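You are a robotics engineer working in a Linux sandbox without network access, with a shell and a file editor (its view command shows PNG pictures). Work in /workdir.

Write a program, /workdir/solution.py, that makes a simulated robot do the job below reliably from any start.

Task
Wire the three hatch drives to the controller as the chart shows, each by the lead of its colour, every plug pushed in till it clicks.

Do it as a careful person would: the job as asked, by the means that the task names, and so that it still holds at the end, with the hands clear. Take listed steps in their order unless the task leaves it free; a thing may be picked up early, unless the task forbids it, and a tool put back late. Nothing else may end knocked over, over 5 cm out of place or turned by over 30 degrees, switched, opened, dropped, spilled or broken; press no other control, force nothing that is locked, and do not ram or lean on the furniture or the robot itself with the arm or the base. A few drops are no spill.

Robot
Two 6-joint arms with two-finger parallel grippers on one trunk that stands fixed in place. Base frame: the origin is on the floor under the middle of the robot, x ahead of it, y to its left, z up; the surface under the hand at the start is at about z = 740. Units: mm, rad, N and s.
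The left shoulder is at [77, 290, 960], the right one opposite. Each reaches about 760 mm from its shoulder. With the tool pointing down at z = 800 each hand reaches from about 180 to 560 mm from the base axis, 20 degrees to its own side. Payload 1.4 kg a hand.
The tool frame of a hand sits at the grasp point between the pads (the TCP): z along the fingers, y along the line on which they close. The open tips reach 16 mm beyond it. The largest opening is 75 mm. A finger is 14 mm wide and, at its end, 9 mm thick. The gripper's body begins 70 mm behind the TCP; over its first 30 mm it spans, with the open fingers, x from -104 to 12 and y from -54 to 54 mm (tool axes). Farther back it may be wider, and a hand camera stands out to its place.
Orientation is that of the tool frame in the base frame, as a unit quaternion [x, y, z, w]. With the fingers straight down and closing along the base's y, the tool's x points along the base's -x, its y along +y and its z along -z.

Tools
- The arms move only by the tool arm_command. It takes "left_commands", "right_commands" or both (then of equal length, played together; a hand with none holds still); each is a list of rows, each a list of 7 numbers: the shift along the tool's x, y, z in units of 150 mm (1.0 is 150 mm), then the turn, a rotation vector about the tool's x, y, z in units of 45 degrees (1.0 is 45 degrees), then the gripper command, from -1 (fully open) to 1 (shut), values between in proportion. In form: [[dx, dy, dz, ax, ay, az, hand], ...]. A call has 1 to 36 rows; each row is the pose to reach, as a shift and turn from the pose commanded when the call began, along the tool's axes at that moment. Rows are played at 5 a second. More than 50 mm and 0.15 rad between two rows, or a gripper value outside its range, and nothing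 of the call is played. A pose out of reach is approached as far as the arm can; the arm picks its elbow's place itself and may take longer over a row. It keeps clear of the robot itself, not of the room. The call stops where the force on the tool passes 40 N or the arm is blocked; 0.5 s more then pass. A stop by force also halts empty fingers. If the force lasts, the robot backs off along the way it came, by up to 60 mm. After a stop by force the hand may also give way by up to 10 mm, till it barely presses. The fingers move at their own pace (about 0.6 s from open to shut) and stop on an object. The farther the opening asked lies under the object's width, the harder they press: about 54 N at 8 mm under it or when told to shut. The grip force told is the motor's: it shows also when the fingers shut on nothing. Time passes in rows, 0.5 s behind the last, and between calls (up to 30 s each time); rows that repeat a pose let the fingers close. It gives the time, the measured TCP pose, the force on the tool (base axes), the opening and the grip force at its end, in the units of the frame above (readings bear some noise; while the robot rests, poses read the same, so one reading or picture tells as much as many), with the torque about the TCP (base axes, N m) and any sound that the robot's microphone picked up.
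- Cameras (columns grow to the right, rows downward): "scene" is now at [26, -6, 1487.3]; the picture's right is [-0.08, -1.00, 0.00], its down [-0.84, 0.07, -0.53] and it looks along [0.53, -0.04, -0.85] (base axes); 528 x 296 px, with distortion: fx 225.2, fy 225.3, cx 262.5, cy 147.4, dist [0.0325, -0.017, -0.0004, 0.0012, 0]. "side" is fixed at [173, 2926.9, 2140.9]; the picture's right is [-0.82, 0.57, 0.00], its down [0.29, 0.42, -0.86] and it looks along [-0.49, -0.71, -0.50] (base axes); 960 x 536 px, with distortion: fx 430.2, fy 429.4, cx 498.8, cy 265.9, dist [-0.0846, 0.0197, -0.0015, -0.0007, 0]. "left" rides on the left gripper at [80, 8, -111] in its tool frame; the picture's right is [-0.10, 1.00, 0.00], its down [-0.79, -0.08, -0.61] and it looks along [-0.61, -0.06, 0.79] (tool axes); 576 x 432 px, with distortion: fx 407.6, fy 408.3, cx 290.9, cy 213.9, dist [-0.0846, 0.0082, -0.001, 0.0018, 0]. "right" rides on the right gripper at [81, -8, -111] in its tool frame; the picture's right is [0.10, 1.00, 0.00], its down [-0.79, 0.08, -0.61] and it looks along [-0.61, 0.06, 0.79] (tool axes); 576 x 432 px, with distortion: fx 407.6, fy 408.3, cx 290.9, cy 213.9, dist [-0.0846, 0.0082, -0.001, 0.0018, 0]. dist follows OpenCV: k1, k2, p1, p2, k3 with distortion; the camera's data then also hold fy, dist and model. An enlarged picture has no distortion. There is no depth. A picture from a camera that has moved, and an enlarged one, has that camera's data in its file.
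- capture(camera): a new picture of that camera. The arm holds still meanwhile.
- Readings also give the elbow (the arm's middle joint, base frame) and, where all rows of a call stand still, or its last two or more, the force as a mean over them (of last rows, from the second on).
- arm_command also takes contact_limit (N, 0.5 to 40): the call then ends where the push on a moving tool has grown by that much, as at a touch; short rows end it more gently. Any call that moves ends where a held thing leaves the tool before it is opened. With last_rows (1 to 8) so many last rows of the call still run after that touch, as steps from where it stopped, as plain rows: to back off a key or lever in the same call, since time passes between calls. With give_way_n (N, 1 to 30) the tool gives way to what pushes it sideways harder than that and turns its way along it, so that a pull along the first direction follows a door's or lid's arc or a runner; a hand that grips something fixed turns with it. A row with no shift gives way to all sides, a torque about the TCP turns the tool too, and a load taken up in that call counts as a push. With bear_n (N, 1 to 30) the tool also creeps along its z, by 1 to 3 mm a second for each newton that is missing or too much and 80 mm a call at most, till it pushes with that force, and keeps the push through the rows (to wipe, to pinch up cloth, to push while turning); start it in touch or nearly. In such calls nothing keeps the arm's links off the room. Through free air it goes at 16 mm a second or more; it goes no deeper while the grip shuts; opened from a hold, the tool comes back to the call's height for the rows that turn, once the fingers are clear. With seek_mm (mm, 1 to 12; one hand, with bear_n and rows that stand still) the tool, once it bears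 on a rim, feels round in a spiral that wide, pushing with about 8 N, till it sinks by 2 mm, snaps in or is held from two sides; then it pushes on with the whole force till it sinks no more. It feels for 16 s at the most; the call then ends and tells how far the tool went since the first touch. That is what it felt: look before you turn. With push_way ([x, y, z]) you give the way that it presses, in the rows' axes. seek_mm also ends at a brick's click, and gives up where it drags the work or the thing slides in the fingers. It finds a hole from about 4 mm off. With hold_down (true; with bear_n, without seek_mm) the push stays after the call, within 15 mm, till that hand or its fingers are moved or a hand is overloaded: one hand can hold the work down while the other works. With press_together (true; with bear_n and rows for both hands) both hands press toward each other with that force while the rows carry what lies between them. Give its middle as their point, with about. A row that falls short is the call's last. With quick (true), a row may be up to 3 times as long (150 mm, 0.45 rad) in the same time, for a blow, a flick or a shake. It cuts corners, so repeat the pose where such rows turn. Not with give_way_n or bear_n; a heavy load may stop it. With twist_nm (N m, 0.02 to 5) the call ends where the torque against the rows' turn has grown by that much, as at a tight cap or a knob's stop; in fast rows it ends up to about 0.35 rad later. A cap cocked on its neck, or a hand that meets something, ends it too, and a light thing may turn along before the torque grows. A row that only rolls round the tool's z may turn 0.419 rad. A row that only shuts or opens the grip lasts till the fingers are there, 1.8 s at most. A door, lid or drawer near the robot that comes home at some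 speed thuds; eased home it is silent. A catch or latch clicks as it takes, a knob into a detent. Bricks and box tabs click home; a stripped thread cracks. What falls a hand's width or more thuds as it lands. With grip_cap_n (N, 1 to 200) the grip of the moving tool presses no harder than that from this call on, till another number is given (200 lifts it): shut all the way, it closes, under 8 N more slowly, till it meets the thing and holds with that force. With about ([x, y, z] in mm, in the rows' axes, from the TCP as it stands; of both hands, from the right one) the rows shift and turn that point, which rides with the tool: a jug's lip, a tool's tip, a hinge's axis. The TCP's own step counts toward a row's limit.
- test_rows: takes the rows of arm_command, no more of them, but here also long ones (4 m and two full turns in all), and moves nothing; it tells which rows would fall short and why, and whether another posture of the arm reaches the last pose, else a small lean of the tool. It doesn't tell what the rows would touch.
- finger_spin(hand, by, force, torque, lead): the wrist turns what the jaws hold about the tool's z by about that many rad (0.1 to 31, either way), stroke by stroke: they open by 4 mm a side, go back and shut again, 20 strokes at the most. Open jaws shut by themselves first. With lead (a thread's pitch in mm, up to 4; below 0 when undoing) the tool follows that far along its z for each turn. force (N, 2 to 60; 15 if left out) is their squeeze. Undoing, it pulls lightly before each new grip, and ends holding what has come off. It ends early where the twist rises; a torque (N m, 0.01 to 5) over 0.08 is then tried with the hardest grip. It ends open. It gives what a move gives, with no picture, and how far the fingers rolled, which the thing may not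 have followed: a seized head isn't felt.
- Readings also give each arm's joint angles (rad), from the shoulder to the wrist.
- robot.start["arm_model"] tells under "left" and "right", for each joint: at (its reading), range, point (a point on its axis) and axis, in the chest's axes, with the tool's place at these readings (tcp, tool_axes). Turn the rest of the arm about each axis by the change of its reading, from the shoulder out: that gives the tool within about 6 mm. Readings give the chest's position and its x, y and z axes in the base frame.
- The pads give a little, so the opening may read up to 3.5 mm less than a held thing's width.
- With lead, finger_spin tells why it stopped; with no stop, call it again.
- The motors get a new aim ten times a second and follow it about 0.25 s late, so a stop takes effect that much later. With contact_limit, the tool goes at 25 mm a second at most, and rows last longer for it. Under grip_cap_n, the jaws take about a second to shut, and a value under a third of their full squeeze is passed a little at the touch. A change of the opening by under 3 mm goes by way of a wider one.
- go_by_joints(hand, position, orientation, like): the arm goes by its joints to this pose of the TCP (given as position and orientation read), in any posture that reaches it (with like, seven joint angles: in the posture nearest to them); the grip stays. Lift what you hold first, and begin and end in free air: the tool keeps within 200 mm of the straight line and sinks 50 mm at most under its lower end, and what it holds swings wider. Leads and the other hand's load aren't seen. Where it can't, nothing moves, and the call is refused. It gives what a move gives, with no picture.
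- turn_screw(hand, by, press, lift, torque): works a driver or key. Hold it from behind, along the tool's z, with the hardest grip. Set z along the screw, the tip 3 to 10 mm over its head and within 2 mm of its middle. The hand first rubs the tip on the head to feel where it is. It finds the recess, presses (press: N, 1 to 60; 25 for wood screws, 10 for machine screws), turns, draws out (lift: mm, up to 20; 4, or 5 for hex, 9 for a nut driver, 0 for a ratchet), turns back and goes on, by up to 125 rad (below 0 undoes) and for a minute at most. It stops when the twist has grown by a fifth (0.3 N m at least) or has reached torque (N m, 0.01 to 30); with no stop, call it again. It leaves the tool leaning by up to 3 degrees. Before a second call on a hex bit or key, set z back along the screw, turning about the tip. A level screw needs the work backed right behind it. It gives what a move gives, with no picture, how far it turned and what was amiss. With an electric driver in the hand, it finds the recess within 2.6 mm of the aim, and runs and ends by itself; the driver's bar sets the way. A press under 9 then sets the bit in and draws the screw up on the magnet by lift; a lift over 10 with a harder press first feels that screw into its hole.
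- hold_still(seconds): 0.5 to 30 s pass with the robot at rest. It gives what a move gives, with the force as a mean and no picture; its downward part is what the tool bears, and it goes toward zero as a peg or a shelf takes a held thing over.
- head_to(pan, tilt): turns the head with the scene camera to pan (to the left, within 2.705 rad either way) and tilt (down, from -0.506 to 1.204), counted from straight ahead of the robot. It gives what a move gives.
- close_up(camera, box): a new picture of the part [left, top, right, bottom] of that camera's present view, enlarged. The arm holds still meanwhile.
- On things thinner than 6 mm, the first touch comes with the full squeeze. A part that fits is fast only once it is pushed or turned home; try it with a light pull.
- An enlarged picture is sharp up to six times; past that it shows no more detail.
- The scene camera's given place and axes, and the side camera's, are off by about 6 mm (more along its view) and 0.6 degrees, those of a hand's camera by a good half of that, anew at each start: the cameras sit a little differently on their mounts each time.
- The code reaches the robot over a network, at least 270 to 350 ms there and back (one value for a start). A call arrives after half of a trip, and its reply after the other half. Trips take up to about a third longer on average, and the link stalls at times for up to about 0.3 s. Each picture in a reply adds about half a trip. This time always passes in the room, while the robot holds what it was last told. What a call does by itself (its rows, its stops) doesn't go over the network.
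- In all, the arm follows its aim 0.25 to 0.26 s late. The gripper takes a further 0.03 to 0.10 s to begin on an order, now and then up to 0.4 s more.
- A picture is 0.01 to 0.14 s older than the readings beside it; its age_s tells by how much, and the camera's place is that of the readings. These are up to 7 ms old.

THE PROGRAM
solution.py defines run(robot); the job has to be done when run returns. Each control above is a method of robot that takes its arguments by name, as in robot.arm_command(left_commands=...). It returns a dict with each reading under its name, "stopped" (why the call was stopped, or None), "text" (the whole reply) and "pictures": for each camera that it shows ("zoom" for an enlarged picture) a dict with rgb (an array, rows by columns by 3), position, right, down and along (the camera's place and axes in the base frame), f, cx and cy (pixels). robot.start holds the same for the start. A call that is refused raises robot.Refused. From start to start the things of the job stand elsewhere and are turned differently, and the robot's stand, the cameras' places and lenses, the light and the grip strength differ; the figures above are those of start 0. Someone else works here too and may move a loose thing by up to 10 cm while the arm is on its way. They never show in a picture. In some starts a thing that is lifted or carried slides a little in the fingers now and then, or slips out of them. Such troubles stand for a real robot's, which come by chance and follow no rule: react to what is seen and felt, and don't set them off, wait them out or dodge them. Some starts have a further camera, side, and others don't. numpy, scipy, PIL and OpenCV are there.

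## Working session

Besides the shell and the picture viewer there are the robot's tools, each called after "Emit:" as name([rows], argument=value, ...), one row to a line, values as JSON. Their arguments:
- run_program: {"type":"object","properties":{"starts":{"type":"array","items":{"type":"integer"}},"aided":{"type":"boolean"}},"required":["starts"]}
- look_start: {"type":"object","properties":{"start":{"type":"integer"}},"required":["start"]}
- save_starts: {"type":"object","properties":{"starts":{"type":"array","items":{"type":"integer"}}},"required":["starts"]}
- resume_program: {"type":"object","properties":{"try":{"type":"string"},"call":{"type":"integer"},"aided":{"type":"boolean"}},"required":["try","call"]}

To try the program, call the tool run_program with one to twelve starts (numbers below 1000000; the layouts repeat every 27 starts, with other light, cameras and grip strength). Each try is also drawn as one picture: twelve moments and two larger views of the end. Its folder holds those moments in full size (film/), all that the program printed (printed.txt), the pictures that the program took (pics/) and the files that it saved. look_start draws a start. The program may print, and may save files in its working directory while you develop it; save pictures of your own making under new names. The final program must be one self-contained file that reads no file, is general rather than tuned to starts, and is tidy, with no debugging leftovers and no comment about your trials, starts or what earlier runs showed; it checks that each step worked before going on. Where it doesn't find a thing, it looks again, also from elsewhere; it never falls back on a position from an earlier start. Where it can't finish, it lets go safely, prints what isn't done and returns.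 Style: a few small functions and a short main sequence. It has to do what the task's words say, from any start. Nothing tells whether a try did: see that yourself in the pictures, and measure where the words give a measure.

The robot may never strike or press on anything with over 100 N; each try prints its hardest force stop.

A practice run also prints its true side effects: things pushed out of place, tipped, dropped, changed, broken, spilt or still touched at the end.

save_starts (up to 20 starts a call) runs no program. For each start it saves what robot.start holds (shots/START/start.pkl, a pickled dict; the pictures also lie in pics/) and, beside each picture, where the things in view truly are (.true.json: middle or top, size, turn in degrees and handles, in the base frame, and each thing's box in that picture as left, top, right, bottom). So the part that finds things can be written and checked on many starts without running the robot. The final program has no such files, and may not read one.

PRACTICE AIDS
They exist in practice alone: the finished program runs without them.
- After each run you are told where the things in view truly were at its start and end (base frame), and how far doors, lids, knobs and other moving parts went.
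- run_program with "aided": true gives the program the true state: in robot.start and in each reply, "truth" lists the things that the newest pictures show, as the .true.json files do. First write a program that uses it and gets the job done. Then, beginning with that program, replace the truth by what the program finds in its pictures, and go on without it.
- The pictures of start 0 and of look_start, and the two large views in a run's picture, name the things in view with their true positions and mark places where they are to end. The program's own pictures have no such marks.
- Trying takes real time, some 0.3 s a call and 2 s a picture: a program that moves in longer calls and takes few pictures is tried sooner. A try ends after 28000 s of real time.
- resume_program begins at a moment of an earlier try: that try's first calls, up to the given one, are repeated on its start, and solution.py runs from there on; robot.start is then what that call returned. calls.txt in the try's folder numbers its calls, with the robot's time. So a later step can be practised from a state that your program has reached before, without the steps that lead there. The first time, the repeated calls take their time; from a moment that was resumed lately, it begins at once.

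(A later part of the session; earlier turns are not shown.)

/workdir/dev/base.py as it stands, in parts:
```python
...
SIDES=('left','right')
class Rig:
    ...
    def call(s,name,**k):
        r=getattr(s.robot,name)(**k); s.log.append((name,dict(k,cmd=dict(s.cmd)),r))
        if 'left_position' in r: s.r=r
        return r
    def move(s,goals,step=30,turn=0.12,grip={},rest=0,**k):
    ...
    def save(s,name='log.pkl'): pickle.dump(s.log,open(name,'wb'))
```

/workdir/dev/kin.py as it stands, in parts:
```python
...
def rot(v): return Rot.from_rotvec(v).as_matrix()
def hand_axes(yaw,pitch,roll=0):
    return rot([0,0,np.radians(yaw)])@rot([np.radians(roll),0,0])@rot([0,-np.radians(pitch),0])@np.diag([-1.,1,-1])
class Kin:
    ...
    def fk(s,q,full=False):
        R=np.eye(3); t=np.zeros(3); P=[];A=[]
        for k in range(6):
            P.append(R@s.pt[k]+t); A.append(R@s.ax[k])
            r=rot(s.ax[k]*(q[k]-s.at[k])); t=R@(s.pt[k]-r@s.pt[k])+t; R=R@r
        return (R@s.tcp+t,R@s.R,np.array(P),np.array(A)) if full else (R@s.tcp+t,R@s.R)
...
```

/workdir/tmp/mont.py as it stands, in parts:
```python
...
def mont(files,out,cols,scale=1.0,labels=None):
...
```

View /workdir/tmp/m.png

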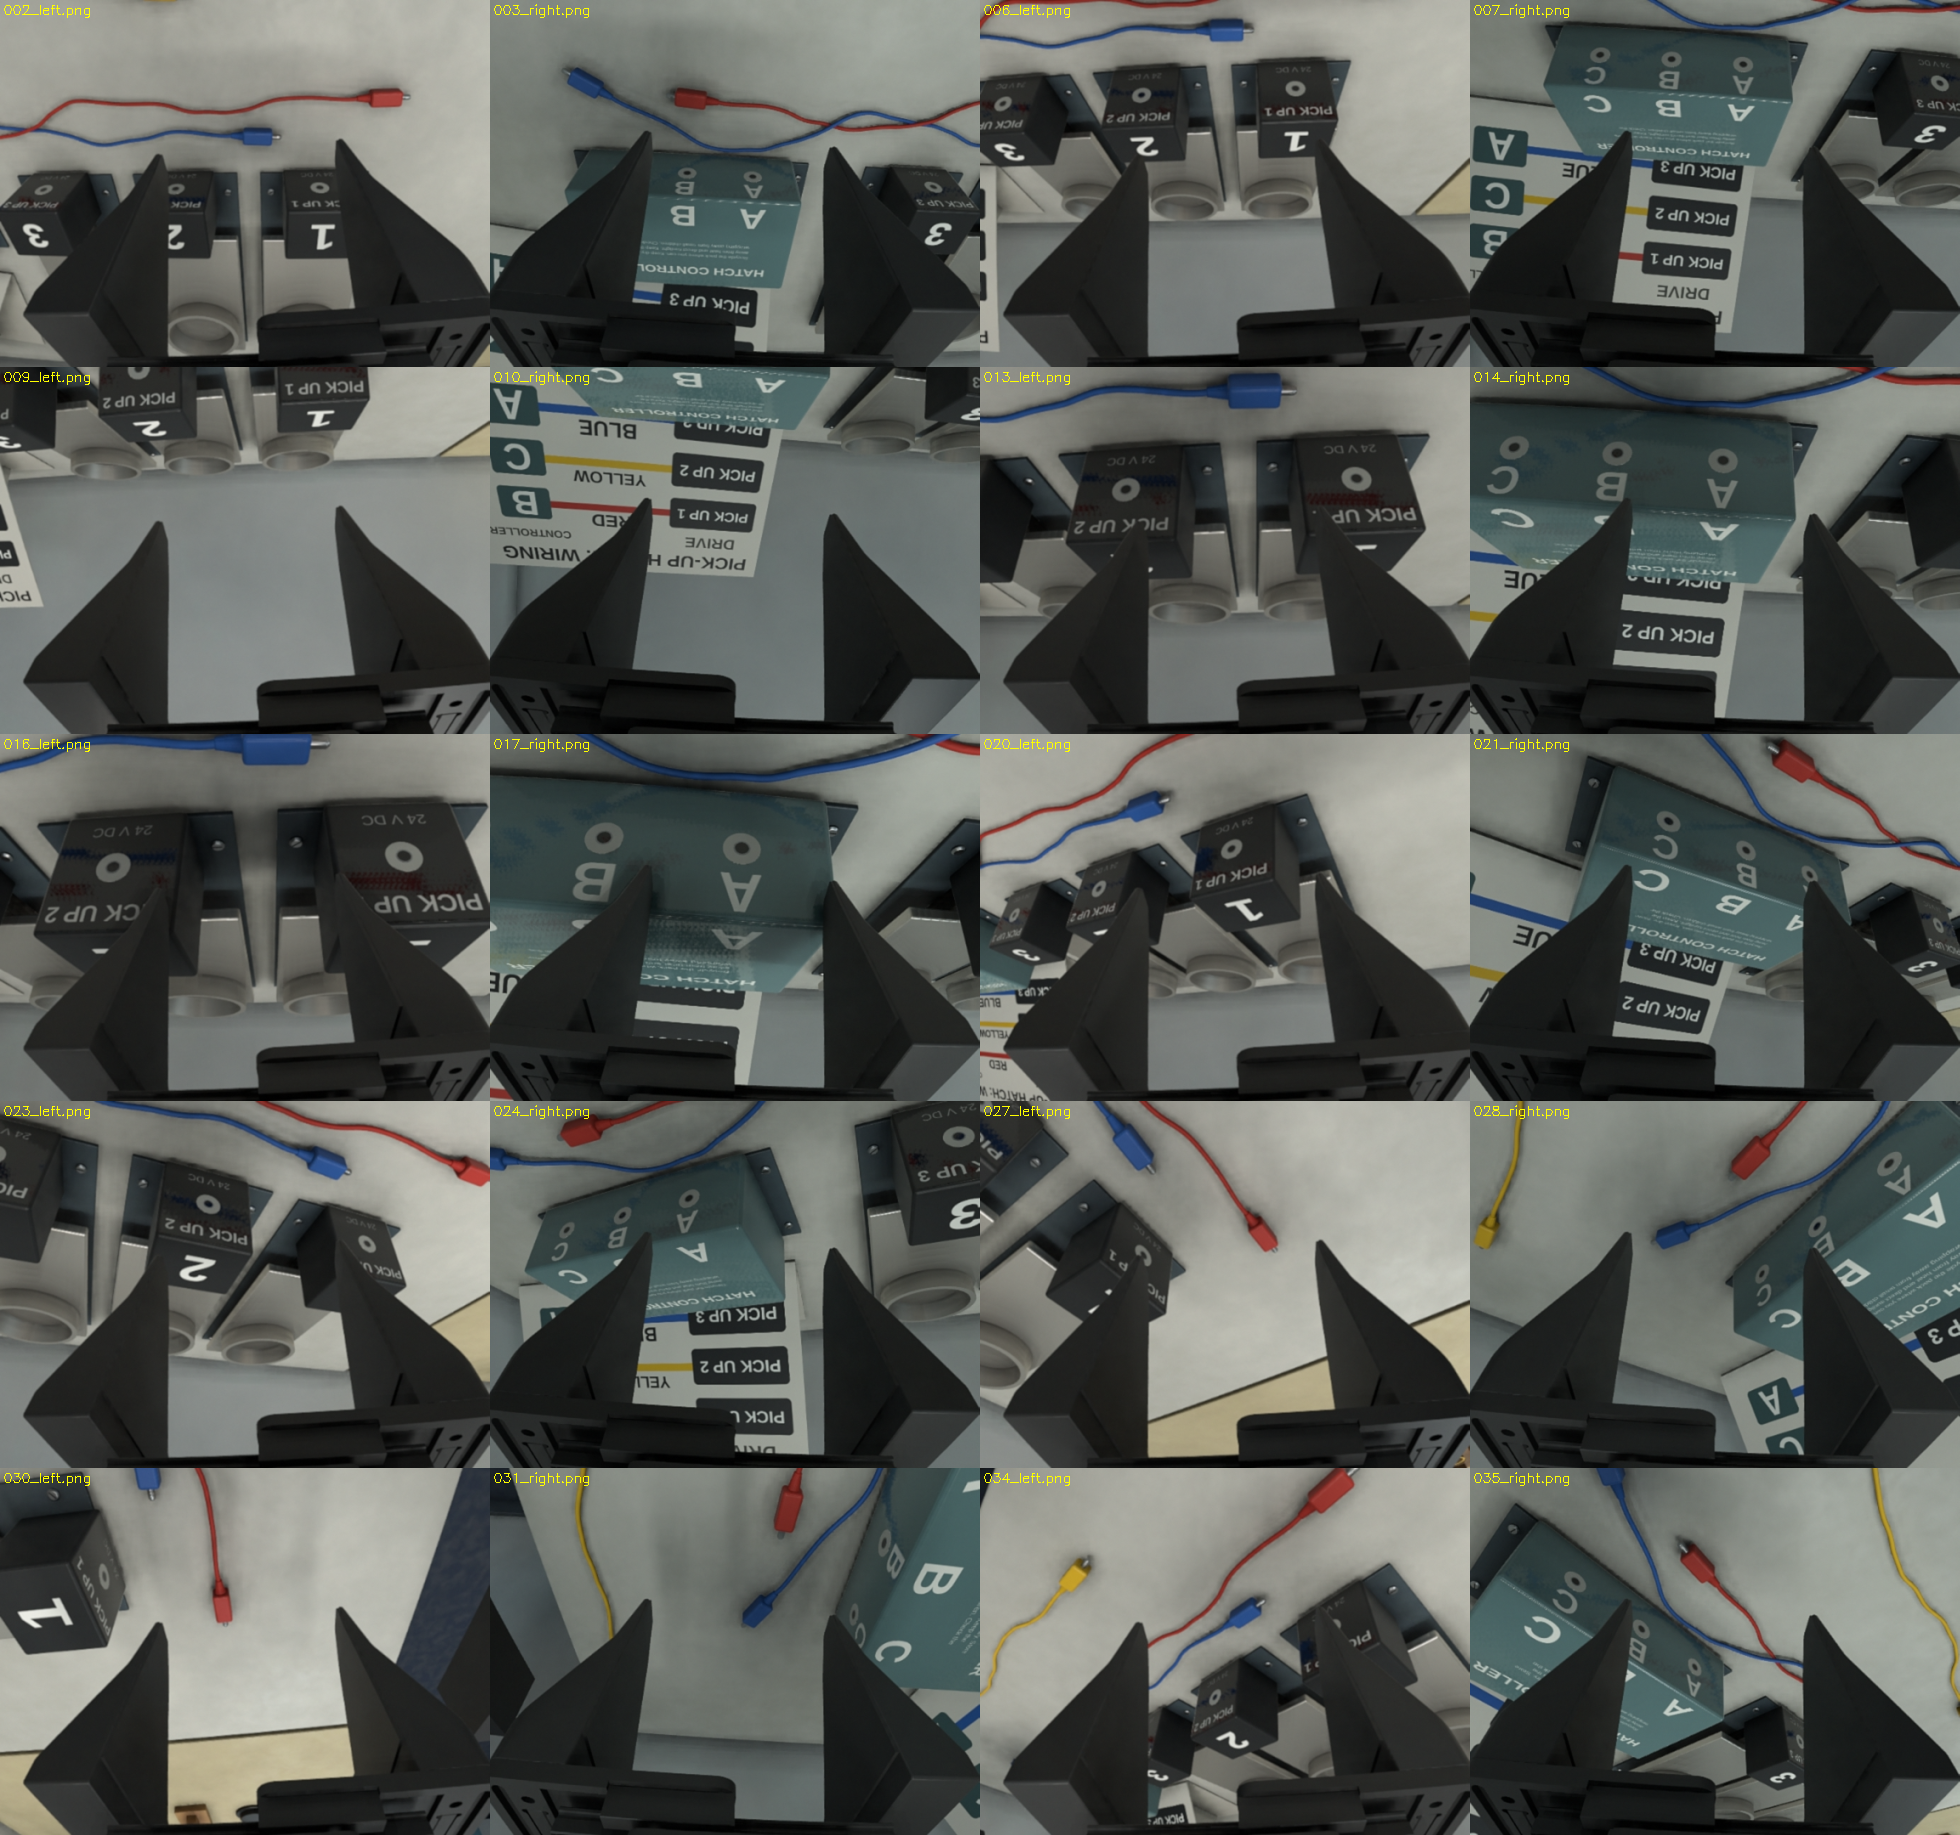

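```bash
cd /workdir; cat > dev/det0.py <<'E'
import numpy as np, cv2
from scipy import ndimage as ndi
def flat(p):
    """undistorted picture"""
    if 'dist' not in p: return dict(p,fy=p['f'])
    K=np.array([[p['f'],0,p['cx']],[0,p['fy'],p['cy']],[0,0,1]]); K2=K.copy(); K2[1,1]=p['f']
    q={k:v for k,v in p.items() if k!='dist'}; q['rgb']=cv2.undistort(p['rgb'],K,np.array(p['dist'],float),None,K2); q['fy']=p['f']
    return q
def rings(rgb,up=3):
    g=cv2.resize(rgb.astype(np.float32).mean(2),None,fx=up,fy=up,interpolation=cv2.INTER_CUBIC)
    g=cv2.GaussianBlur(g,(0,0),0.4*up)
    found=[]
    for t in np.geomspace(25,200,22):
        cs,hi=cv2.findContours((g>t).astype(np.uint8),cv2.RETR_CCOMP,cv2.CHAIN_APPROX_NONE)
        for k,c in enumerate(cs):
            nx,pv,ch,par=hi[0][k]
            if par>=0 or ch<0 or len(c)<16*up: continue
            kids=[]
            while ch>=0: kids.append(cs[ch]); ch=hi[0][ch][0]
            h=max(kids,key=len); A=cv2.contourArea(c); a=cv2.contourArea(h)
            if not .04<a/A<.32 or len(h)<6: continue
            e=cv2.fitEllipse(c); m=cv2.moments(h); hc=np.array([m['m10'],m['m01']])/m['m00']
            th=np.radians(e[2]); M=np.array([[np.cos(th),np.sin(th)],[-np.sin(th),np.cos(th)]])/(np.array(e[1])[:,None]/2+1e-9)
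            rr=np.linalg.norm((c[:,0]-e[0])@M.T,axis=1); hr=np.linalg.norm((h[:,0]-hc)@M.T,axis=1)
            if rr.std()<.035 and np.linalg.norm(M@(hc-e[0]))<.13 and min(e[1])>.3*max(e[1]) and hr.std()<.16*hr.mean():
                found.append((*((np.array(e[0])+.5)/up-.5),max(e[1])/up,min(e[1])/up,np.sqrt(a/A),rr.std()))
    out=[]
    for f in found:
        for o in out:
            if np.hypot(*(np.array(o[0][:2])-f[:2]))<f[3]/3: o.append(f); break
        else: out.append([f])
    return [np.r_[np.median(o,0),len(o)] for o in out]
def colour_mask(rgb,name):
    r,g,b=[rgb[...,i].astype(np.float32)+4 for i in range(3)]
    if name=='red': return (r-np.maximum(g,b))/r*(np.abs(g-b)<.3*r)
    if name=='yellow': return (np.minimum(r,g*1.15)-b)/np.maximum(r,g)*(g>.6*r)*(r>g*.97)
    return (b-np.maximum(r*1.1,g))/b*1.3*(r<.55*b)
E
cat > tmp/t1.py <<'E'
import sys,pickle; sys.path[:0]=['dev','tmp']
from det0 import *; from mont import mont
log=pickle.load(open('runs/005_start0/log.pkl','rb'))
ims=[]
for n,k,r in log:
    if n=='capture':
        p=flat(r['pictures'][k['camera']]); im=p['rgb'][...,::-1].copy()
        for c,col in(('red',(0,0,255)),('yellow',(0,255,255)),('blue',(255,0,0))):
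            im[(colour_mask(p['rgb'],c)>.3)&(p['rgb'].max(2)>45)]=col
        rs=rings(p['rgb'])
        for o in rs: cv2.circle(im,(int(o[0]),int(o[1])),int(o[2]),(0,255,0),2)
        print(len(ims),[np.round(o,2).tolist() for o in rs][:2])
        ims.append(im)
mont(ims[:16],'tmp/m.png',4,.7)
E
python3 tmp/t1.py | head -12
```

```text
0 [[327.84, 290.38, 18.73, 14.2, 0.34, 0.01, 8.0]]
1 [[546.75, 293.76, 20.46, 10.76, 0.34, 0.02, 9.0], [311.3, 274.45, 18.15, 13.31, 0.43, 0.02, 4.0]]
2 [[312.45, 155.64, 18.72, 15.99, 0.34, 0.01, 8.0], [460.85, 140.38, 20.44, 15.98, 0.33, 0.01, 9.0]]
3 [[567.44, 165.96, 18.59, 13.7, 0.34, 0.02, 9.0], [264.8, 133.75, 18.43, 15.74, 0.43, 0.01, 4.0]]
4 [[141.37, 48.87, 21.19, 20.44, 0.32, 0.01, 10.0], [301.9, 27.9, 22.15, 21.52, 0.31, 0.01, 10.0]]
5 [[421.31, 13.15, 21.35, 20.25, 0.42, 0.01, 4.0]]
6 [[348.62, 195.77, 25.61, 22.84, 0.33, 0.01, 10.0], [551.83, 174.76, 29.32, 22.54, 0.32, 0.01, 10.0]]
7 [[313.19, 185.74, 23.4, 21.31, 0.43, 0.01, 5.0], [227.84, 177.13, 24.16, 21.87, 0.42, 0.01, 4.0]]
8 [[354.35, 223.58, 31.17, 28.33, 0.35, 0.01, 10.0]]
9 [[223.29, 205.74, 29.8, 27.17, 0.43, 0.01, 4.0], [327.9, 215.89, 29.01, 26.58, 0.42, 0.01, 4.0]]
10 [[302.65, 212.11, 21.3, 16.65, 0.31, 0.01, 9.0], [477.37, 161.75, 28.64, 21.82, 0.33, 0.01, 10.0]]
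11 [[512.96, 277.24, 15.39, 7.9, 0.37, 0.02, 6.0], [351.0, 220.46, 19.14, 13.3, 0.43, 0.02, 4.0]]
```

View /workdir/tmp/m.png

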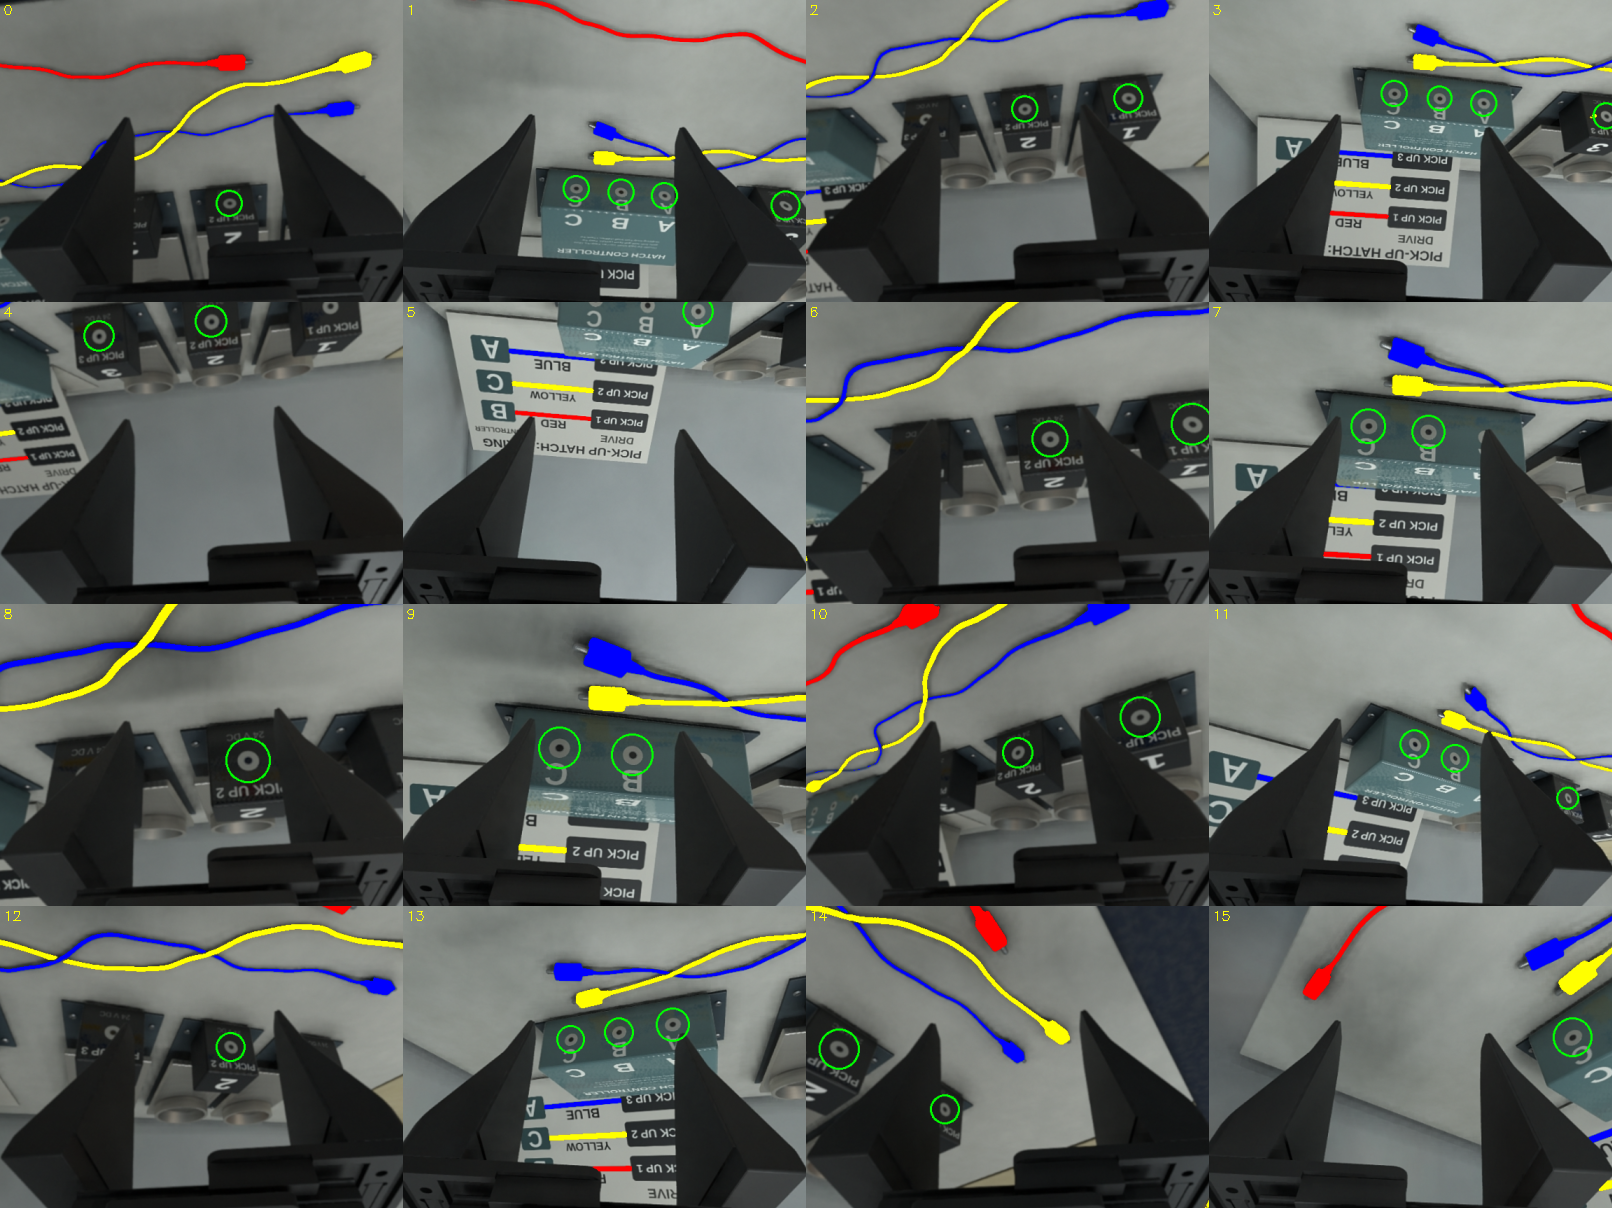

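```bash
cd /workdir; cat > tmp/ba.py <<'E'
import sys,pickle,json,glob; sys.path[:0]=['dev','tmp']
from det0 import *; from kin import *
np.set_printoptions(precision=2,suppress=True,linewidth=170)
def plugs(p):
    out=[]
    for c in('red','yellow','blue'):
        m=((colour_mask(p['rgb'],c)>.3)&(p['rgb'].max(2)>45)).astype(np.uint8)
        dt=cv2.distanceTransform(m,cv2.DIST_L2,5)
        lab,n=ndi.label(dt>6.5)
        for k in range(1,n+1):
            r=dt[lab==k].max()
            core=(lab==k)&(dt>.6*r)
            body=(ndi.distance_transform_edt(~core)<=.6*r+1.5)&(m>0)
            y,x=np.nonzero(body)
            if x.min()<6 or y.min()<6 or x.max()>569 or y.max()>425: continue
            if (p['rgb'].max(2)[ndi.binary_dilation(body,iterations=3)&~body]<38).mean()>.06: continue
            out.append((c,x.mean(),y.mean(),r))
    return out
def load(run):
    log=pickle.load(open(f'runs/{run}/log.pkl','rb')); s=log[0][2]
    kin={h:Kin(s,h) for h in('left','right')}; V=[]; T={}; last=s; prev=s
    for n,k,r in log:
        for t in r.get('truth',[]):
            if 'plug' in t['name']: T[t['name'].split()[0],t['centre'][1]>-50]=np.array(t['centre'])+[0,2*np.sign(t['centre'][1]),.3]
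        if 'left_position' in r: prev,last=last,r
        if n=='capture' or n=='start':
          for h in([k['camera']] if n=='capture' else ['left','right']):
            p=flat(r['pictures'][h]); q=np.array(last[h+'_joint angles'])[J]; dq=q-np.array(prev[h+'_joint angles'])[J]
            V.append(dict(h=h,p=p,q=q,dq=dq,rings=rings(p['rgb']),plugs=plugs(p),P=kin[h].fk(q,True)[2],A=kin[h].fk(q,True)[3],tcp=kin[h].fk(q)[0]))
    for v in V: del v['p']['rgb']
    return V,T
if __name__=='__main__':
    pickle.dump({r:load(r) for r in sys.argv[1:]},open('tmp/ba.pkl','wb'))
E
python3 tmp/ba.py 005_start0 005_start2 005_start11 005_start22
cat > tmp/ba2.py <<'E'
import sys,pickle; sys.path[:0]=['dev','tmp']
from kin import *
np.set_printoptions(precision=2,suppress=True,linewidth=170)
D=pickle.load(open('tmp/ba.pkl','rb'))
def grav(v):
    # masses at elbow, wrist, gripper
    P,A=v['P'],v['A']; g=np.array([0,0,-1.])
    pts=[(.5*(P[1]+P[2]),1.2,2),(.5*(P[2]+P[3]),1.0,3),(P[4],.4,4),(P[5]-A[5]*0,.4,5),(.6*P[5]+.4*v['tcp'],.7,6)]
    t=np.zeros(6)
    for c,m,n in pts:
        for j in range(n): t[j]+=A[j]@np.cross(c-P[j],g*m*9.81)/1000
    return t
def cam(v,dq,mount):
    p=v['p']; C=np.array([p['right'],p['down'],p['along']]).T; c=p['position']+C@mount[:3]; C=C@rot(np.radians(mount[3:]))
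    for j in range(5,-1,-1):
        r=rot(v['A'][j]*np.radians(dq[j])); c=v['P'][j]+r@(c-v['P'][j]); C=r@C
    return c,C
def proj(v,c,C,X):
    q=(X-c)@C; p=v['p']; return np.array([p['cx'],p['cy']])+p['f']*q[:2]/q[2],q[2]
def solve(V,T,mode,S=None,x0=None):
    def unpack(x,v):
        o=x[:24] if v['h']=='left' else x[24:48]
        dq=o[:6].copy()
        if 'g' in mode: dq+=o[12:18]*grav(v)
        if 'b' in mode: dq+=o[18:24]*np.tanh(v['dq']/.02)
        return cam(v,dq,o[6:12])
    def res(x):
        e=[]; Sx=x[48:].reshape(-1,3)
        for v in V:
            c,C=unpack(x,v)
            for X,u in v['po']: e+=list((proj(v,c,C,X)[0]-u)/1.5)
            for k,u in v.get('ro',[]): e+=list(proj(v,c,C,Sx[k])[0]-u)
        sig=np.tile(np.r_[[3]*6,[3]*3,[.4]*3,[1]*6,[1]*6],2)
        return np.r_[e,x[:48]/sig]
    x=np.r_[np.zeros(48) if x0 is None else x0[:48],[] if S is None else np.ravel(S)]
    r=least_squares(res,x,loss='soft_l1',f_scale=2,max_nfev=25)
    return r.x,[unpack(r.x,v) for v in V],r.fun[:-48]
out={}
for run,(V,T) in D.items():
    for v in V:
        v['po']=[]; c,C=cam(v,np.zeros(6),np.zeros(6))
        for col,x,y,r in v['plugs']:
            for (cc,_),X in T.items():
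                u,z=proj(v,c,C,X)
                if cc==col and z>0 and np.hypot(*(u-[x,y]))<60 and .75<r*z/407/8.5<1.35: v['po'].append((X,np.array([x,y])))
    x,cams,e=solve(V,T,'')
    S=[]
    for v,(c,C) in zip(V,cams):
        v['ro']=[]
        for o in v['rings']:
            d=C@[(o[0]-v['p']['cx'])/v['p']['f'],(o[1]-v['p']['cy'])/v['p']['f'],1]; X=c+d*(775-c[2])/d[2]
            for k,s in enumerate(S):
                if abs(s[0][1]-X[1])<24 and abs(s[0][0]-X[0])<60: s.append(X); break
            else: S.append([X]); k=len(S)-1
            v['ro'].append((k,o[:2]))
    n=[len(s) for s in S]; S=[np.mean(s,0) for s in S]
    print(run,n)
    for mode in('','g','gb'):
        x1,cams,e=solve(V,T,mode,S,x)
        print(' mode',mode,'rms',np.sqrt((e**2).mean()).round(2),'med',np.median(abs(e)).round(2),len(e))
        for o in(x1[:24],x1[24:48]): print('    ',o[:6],o[6:12],o[12:18],o[18:])
    Sx=x1[48:].reshape(-1,3); print(Sx[np.argsort(-Sx[:,1])].T)
    dia={}
    for v,(c,C) in zip(V,cams):
        for (k,u),o in zip(v['ro'],v['rings']):
            q=(Sx[k]-c)@C; dia.setdefault(k,[]).append(o[2]*q[2]/407.6*q[2]/np.linalg.norm(q)**1*1)
    print({k:np.round(np.median(d),1) for k,d in dia.items()})
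    out[run]=V,cams,Sx
pickle.dump(out,open('tmp/ba_out.pkl','wb'))
E
time python3 tmp/ba2.py
```

```text
005_start0 [10, 15, 12, 13, 11, 7, 1]
 mode  rms 1.29 med 0.69 224
     [-0.59  2.04 -1.09  1.75 -0.83 -0.61] [-4.88 10.91 -9.13  0.48  0.5   0.79] [ 0. -0. -0. -0.  0.  0.] [-0.  0. -0.  0.  0. -0.]
     [-0.11 -0.52  0.21 -0.64 -0.25 -1.39] [ 0.17 -5.65 -0.39 -0.2  -0.03 -0.03] [-0. -0. -0. -0. -0.  0.] [ 0. -0. -0.  0. -0. -0.]
 mode g rms 0.95 med 0.47 224
     [-0.26  1.94 -2.53  3.08 -0.63 -0.62] [-0.44  0.11 -0.57  0.06  0.37  0.4 ] [ 0.   -0.05 -0.    0.99  0.16 -0.01] [ 0. -0. -0. -0.  0.  0.]
     [-0.11 -1.46 -0.1  -0.98 -0.25 -1.43] [ 0.92 -1.67 -0.49  0.42 -0.15 -0.16] [ 0.    0.11  0.14  0.09 -0.09 -0.01] [-0. -0.  0. -0. -0.  0.]
 mode gb rms 0.75 med 0.33 224
     [-0.19  2.18 -2.08  2.68 -0.6  -0.52] [ 0.89  1.2  -2.05 -0.07  0.31  0.22] [-0.   -0.07 -0.03  0.8   0.79 -0.01] [-0.19 -0.04 -0.02 -0.05 -0.04 -0.19]
     [-0.14 -1.06  0.09 -1.15 -0.26 -1.35] [-0.28 -0.18 -1.83  0.42  0.   -0.01] [-0.    0.1   0.1   0.02  0.26 -0.01] [-0.18 -0.01 -0.01 -0.01 -0.11 -0.1 ]
[[ 554.31  555.23  552.8   551.75  549.27  565.49  550.29]
 [ 384.99  234.75   86.99 -102.55 -168.03 -175.07 -232.22]
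 [ 779.8   778.59  780.33  780.39  781.81  868.62  780.69]]
{0: np.float64(17.6), 1: np.float64(19.2), 2: np.float64(17.6), 3: np.float64(17.8), 4: np.float64(17.9), 5: np.float64(18.3), 6: np.float64(8.5)}
005_start2 [13, 10, 15, 12, 12, 5, 10, 2, 2, 1]
 mode  rms 1.81 med 0.94 244
     [-0.59  0.6  -1.01  2.97  2.06  0.6 ] [-8.12  4.98 -8.46 -0.02  1.14  1.51] [-0.  0. -0. -0. -0. -0.] [-0.  0. -0. -0.  0.  0.]
     [-2.41 -0.29  0.67  1.37 -3.64  1.37] [  8.85   7.11 -13.93   0.14  -0.98  -1.25] [ 0.  0.  0. -0. -0.  0.] [-0. -0.  0.  0. -0. -0.]
 mode g rms 1.45 med 0.67 244
     [ 0.23  2.13 -2.46  3.82  2.46  0.88] [-3.1  -2.14 -3.27 -0.43  0.95  0.9 ] [ 0.   -0.1  -0.04  0.76 -0.31 -0.02] [-0. -0. -0. -0.  0. -0.]
     [-1.78  2.29 -2.06  2.87 -2.94  1.54] [ 0.13  0.68 -8.23 -0.15 -0.33 -0.19] [-0.   -0.08 -0.04  0.98 -1.06 -0.05] [-0. -0.  0.  0. -0.  0.]
 mode gb rms 1.14 med 0.55 244
     [ 0.12  2.63 -2.18  3.93  2.39  0.89] [-2.03 -2.04 -3.89 -0.56  0.78  0.72] [ 0.   -0.11 -0.15  0.81  0.14 -0.  ] [-0.25 -0.12 -0.05 -0.   -0.19 -0.22]
     [-1.94  1.28 -0.28  2.47 -3.09  1.5 ] [ 0.37  1.44 -6.01  0.04 -0.29 -0.18] [-0.   -0.08 -0.22  1.3  -0.9  -0.01] [-0.48  0.1   0.02 -0.05 -0.49 -0.62]
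[[ 501.18  503.96  503.33  456.41  502.7   601.92  501.72  390.81  609.36  500.64]
 [ 335.07  185.31   38.28    1.52 -149.78 -208.37 -215.98 -238.75 -254.2  -281.9 ]
 [ 782.62  780.57  781.24  819.64  782.26  822.5   782.39  851.4   818.16  782.77]]
{0: np.float64(18.3), 1: np.float64(18.2), 2: np.float64(18.1), 3: np.float64(18.1), 4: np.float64(18.0), 5: np.float64(11.3), 6: np.float64(18.8), 7: np.float64(14.1), 8: np.float64(11.9), 9: np.float64(9.1)}
005_start11 [11, 14, 12, 11, 11, 12, 7, 4, 2, 2, 1, 2]
 mode  rms 3.49 med 0.73 238
     [-3.87  3.05 -2.51  4.12 -4.45  1.77] [-14.21   9.97 -10.84   0.89   1.35   2.38] [ 0.  0. -0.  0. -0.  0.] [ 0. -0.  0. -0.  0. -0.]
     [-0.83 -0.75  0.45  0.39 -0.32  1.31] [ 4.34 -0.64 -0.95 -0.22 -0.7  -0.86] [-0.  0. -0. -0.  0. -0.] [ 0.  0. -0.  0. -0.  0.]
 mode g rms 2.77 med 0.63 238
     [-3.12  5.83 -2.32  6.41 -3.69  1.89] [-9.54  0.9  -2.99  0.74  1.06  1.37] [-0.   -0.18 -0.78  1.97  1.23 -0.01] [-0. -0.  0. -0. -0. -0.]
     [-0.44  0.1  -0.86  1.11  0.11  1.4 ] [ 0.05 -4.33  3.59 -0.18 -0.3  -0.27] [ 0.   -0.01 -0.01  0.85 -0.11 -0.01] [ 0.  0. -0.  0. -0. -0.]
 mode gb rms 3.1 med 0.47 238
     [-2.8   7.23 -3.9   7.1  -3.4   1.86] [-4.63  1.65 -6.53  0.44  0.45  0.43] [ 0.   -0.2  -0.69  1.8   1.42  0.  ] [-0.17 -0.28 -0.15  0.04 -0.07  0.11]
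     [-0.74 -0.56  0.05  0.17 -0.1   1.45] [ 0.4  -1.74  3.14 -0.06 -0.21 -0.19] [-0.    0.01  0.04  0.5  -1.32  0.01] [-0.3  -0.12 -0.07 -0.02 -0.26 -0.31]
[[ 452.49  457.31  453.52  451.65  728.25  450.66  451.51  570.54  450.43  445.17  553.36  449.98]
 [ 284.94  132.55  -11.81  -16.93 -184.37 -202.6  -203.06 -262.61 -267.83 -271.29 -306.7  -333.16]
 [ 779.62  775.83  780.91  783.07  735.73  782.26  781.08  807.93  781.72  787.52  819.7   781.58]]
{0: np.float64(17.8), 1: np.float64(17.4), 2: np.float64(17.6), 3: np.float64(17.3), 4: np.float64(18.6), 5: np.float64(18.8), 6: np.float64(12.5), 7: np.float64(11.7), 8: np.float64(16.9), 9: np.float64(17.2), 10: np.float64(18.7), 11: np.float64(17.0)}
005_start22 [7, 9, 4, 6, 13, 5, 13, 8, 2, 1, 1]
 mode  rms 1.68 med 0.81 218
     [-0.48 -0.04  0.26  0.6   1.01 -0.61] [-5.06  1.51 -2.06 -0.02  0.45  0.74] [-0.  0. -0.  0.  0.  0.] [-0. -0.  0.  0.  0. -0.]
     [-1.45  0.45 -1.13  4.89 -3.22 -1.81] [12.44  4.49 -9.1  -0.14 -0.52 -1.08] [ 0.  0. -0.  0.  0.  0.] [ 0. -0. -0. -0.  0.  0.]
 mode g rms 1.46 med 0.61 218
     [-0.09  0.8  -1.03  1.55  1.19 -0.48] [-3.31 -0.96  1.06 -0.18  0.39  0.53] [ 0.   -0.02 -0.01  0.4   0.16 -0.03] [-0. -0.  0. -0. -0. -0.]
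     [-0.85  2.93 -3.17  6.83 -2.71 -1.87] [ 4.91 -3.53 -1.82 -0.51 -0.18 -0.41] [ 0.   -0.13 -0.24  1.13  1.25 -0.02] [-0.  0.  0.  0. -0. -0.]
 mode gb rms 1.15 med 0.54 218
     [ 0.07  0.82 -1.42  1.54  1.3  -0.53] [-0.58 -1.12  0.05 -0.27  0.14  0.16] [-0.    0.    0.05  0.39  0.67 -0.  ] [-0.19 -0.06 -0.01  0.01 -0.08 -0.05]
     [-1.1   2.57 -2.85  6.85 -2.91 -1.96] [ 3.9  -2.32 -1.   -0.23 -0.   -0.19] [ 0.   -0.08 -0.32  1.21  1.43  0.01] [-0.31 -0.1   0.    0.02 -0.18 -0.32]
[[ 648.01  551.68  554.24  553.26  554.39  545.77  551.94  545.59  549.97  569.56  199.01]
 [ 266.55  233.3   108.46   86.27  -44.1   -52.15 -245.01 -312.43 -380.75 -389.52 -544.93]
 [ 718.17  781.09  785.64  780.72  785.15  787.87  785.9   789.78  787.3   777.36 1016.48]]
{0: np.float64(18.0), 1: np.float64(18.3), 2: np.float64(17.9), 3: np.float64(18.4), 4: np.float64(18.5), 5: np.float64(18.1), 6: np.float64(18.8), 7: np.float64(19.0), 8: np.float64(19.0), 9: np.float64(4.2), 10: np.float64(25.3)}
real	8m2.700s
user	8m27.284s
sys	0m0.148s
```

```bash
cd /workdir; cat > solution.py <<'E'
import sys; sys.path.insert(0,'/workdir/dev')
from base import *
def run(robot):
    g=Rig(robot)
    P=[((290,250,990),0,0),((290,250,990),0,25),((290,250,990),0,50),((300,330,950),35,5),((380,150,920),-10,25),((380,330,900),0,35),((330,250,900),80,20),((280,200,930),-30,-10)]
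    for i,(p,yaw,pitch) in enumerate(P):
        p=np.array(p,float)
        g.move({'left':(p,hand_axes(yaw,pitch)),'right':(p*[1,-1,1],hand_axes(-yaw,pitch))})
        for h in SIDES: g.call('capture',camera=h)
    g.call('close_up',camera='left',box=[140,130,236,202])
    g.call('close_up',camera='left',box=[360,130,456,202])
    g.save()
E
```

```text
(no output)
```

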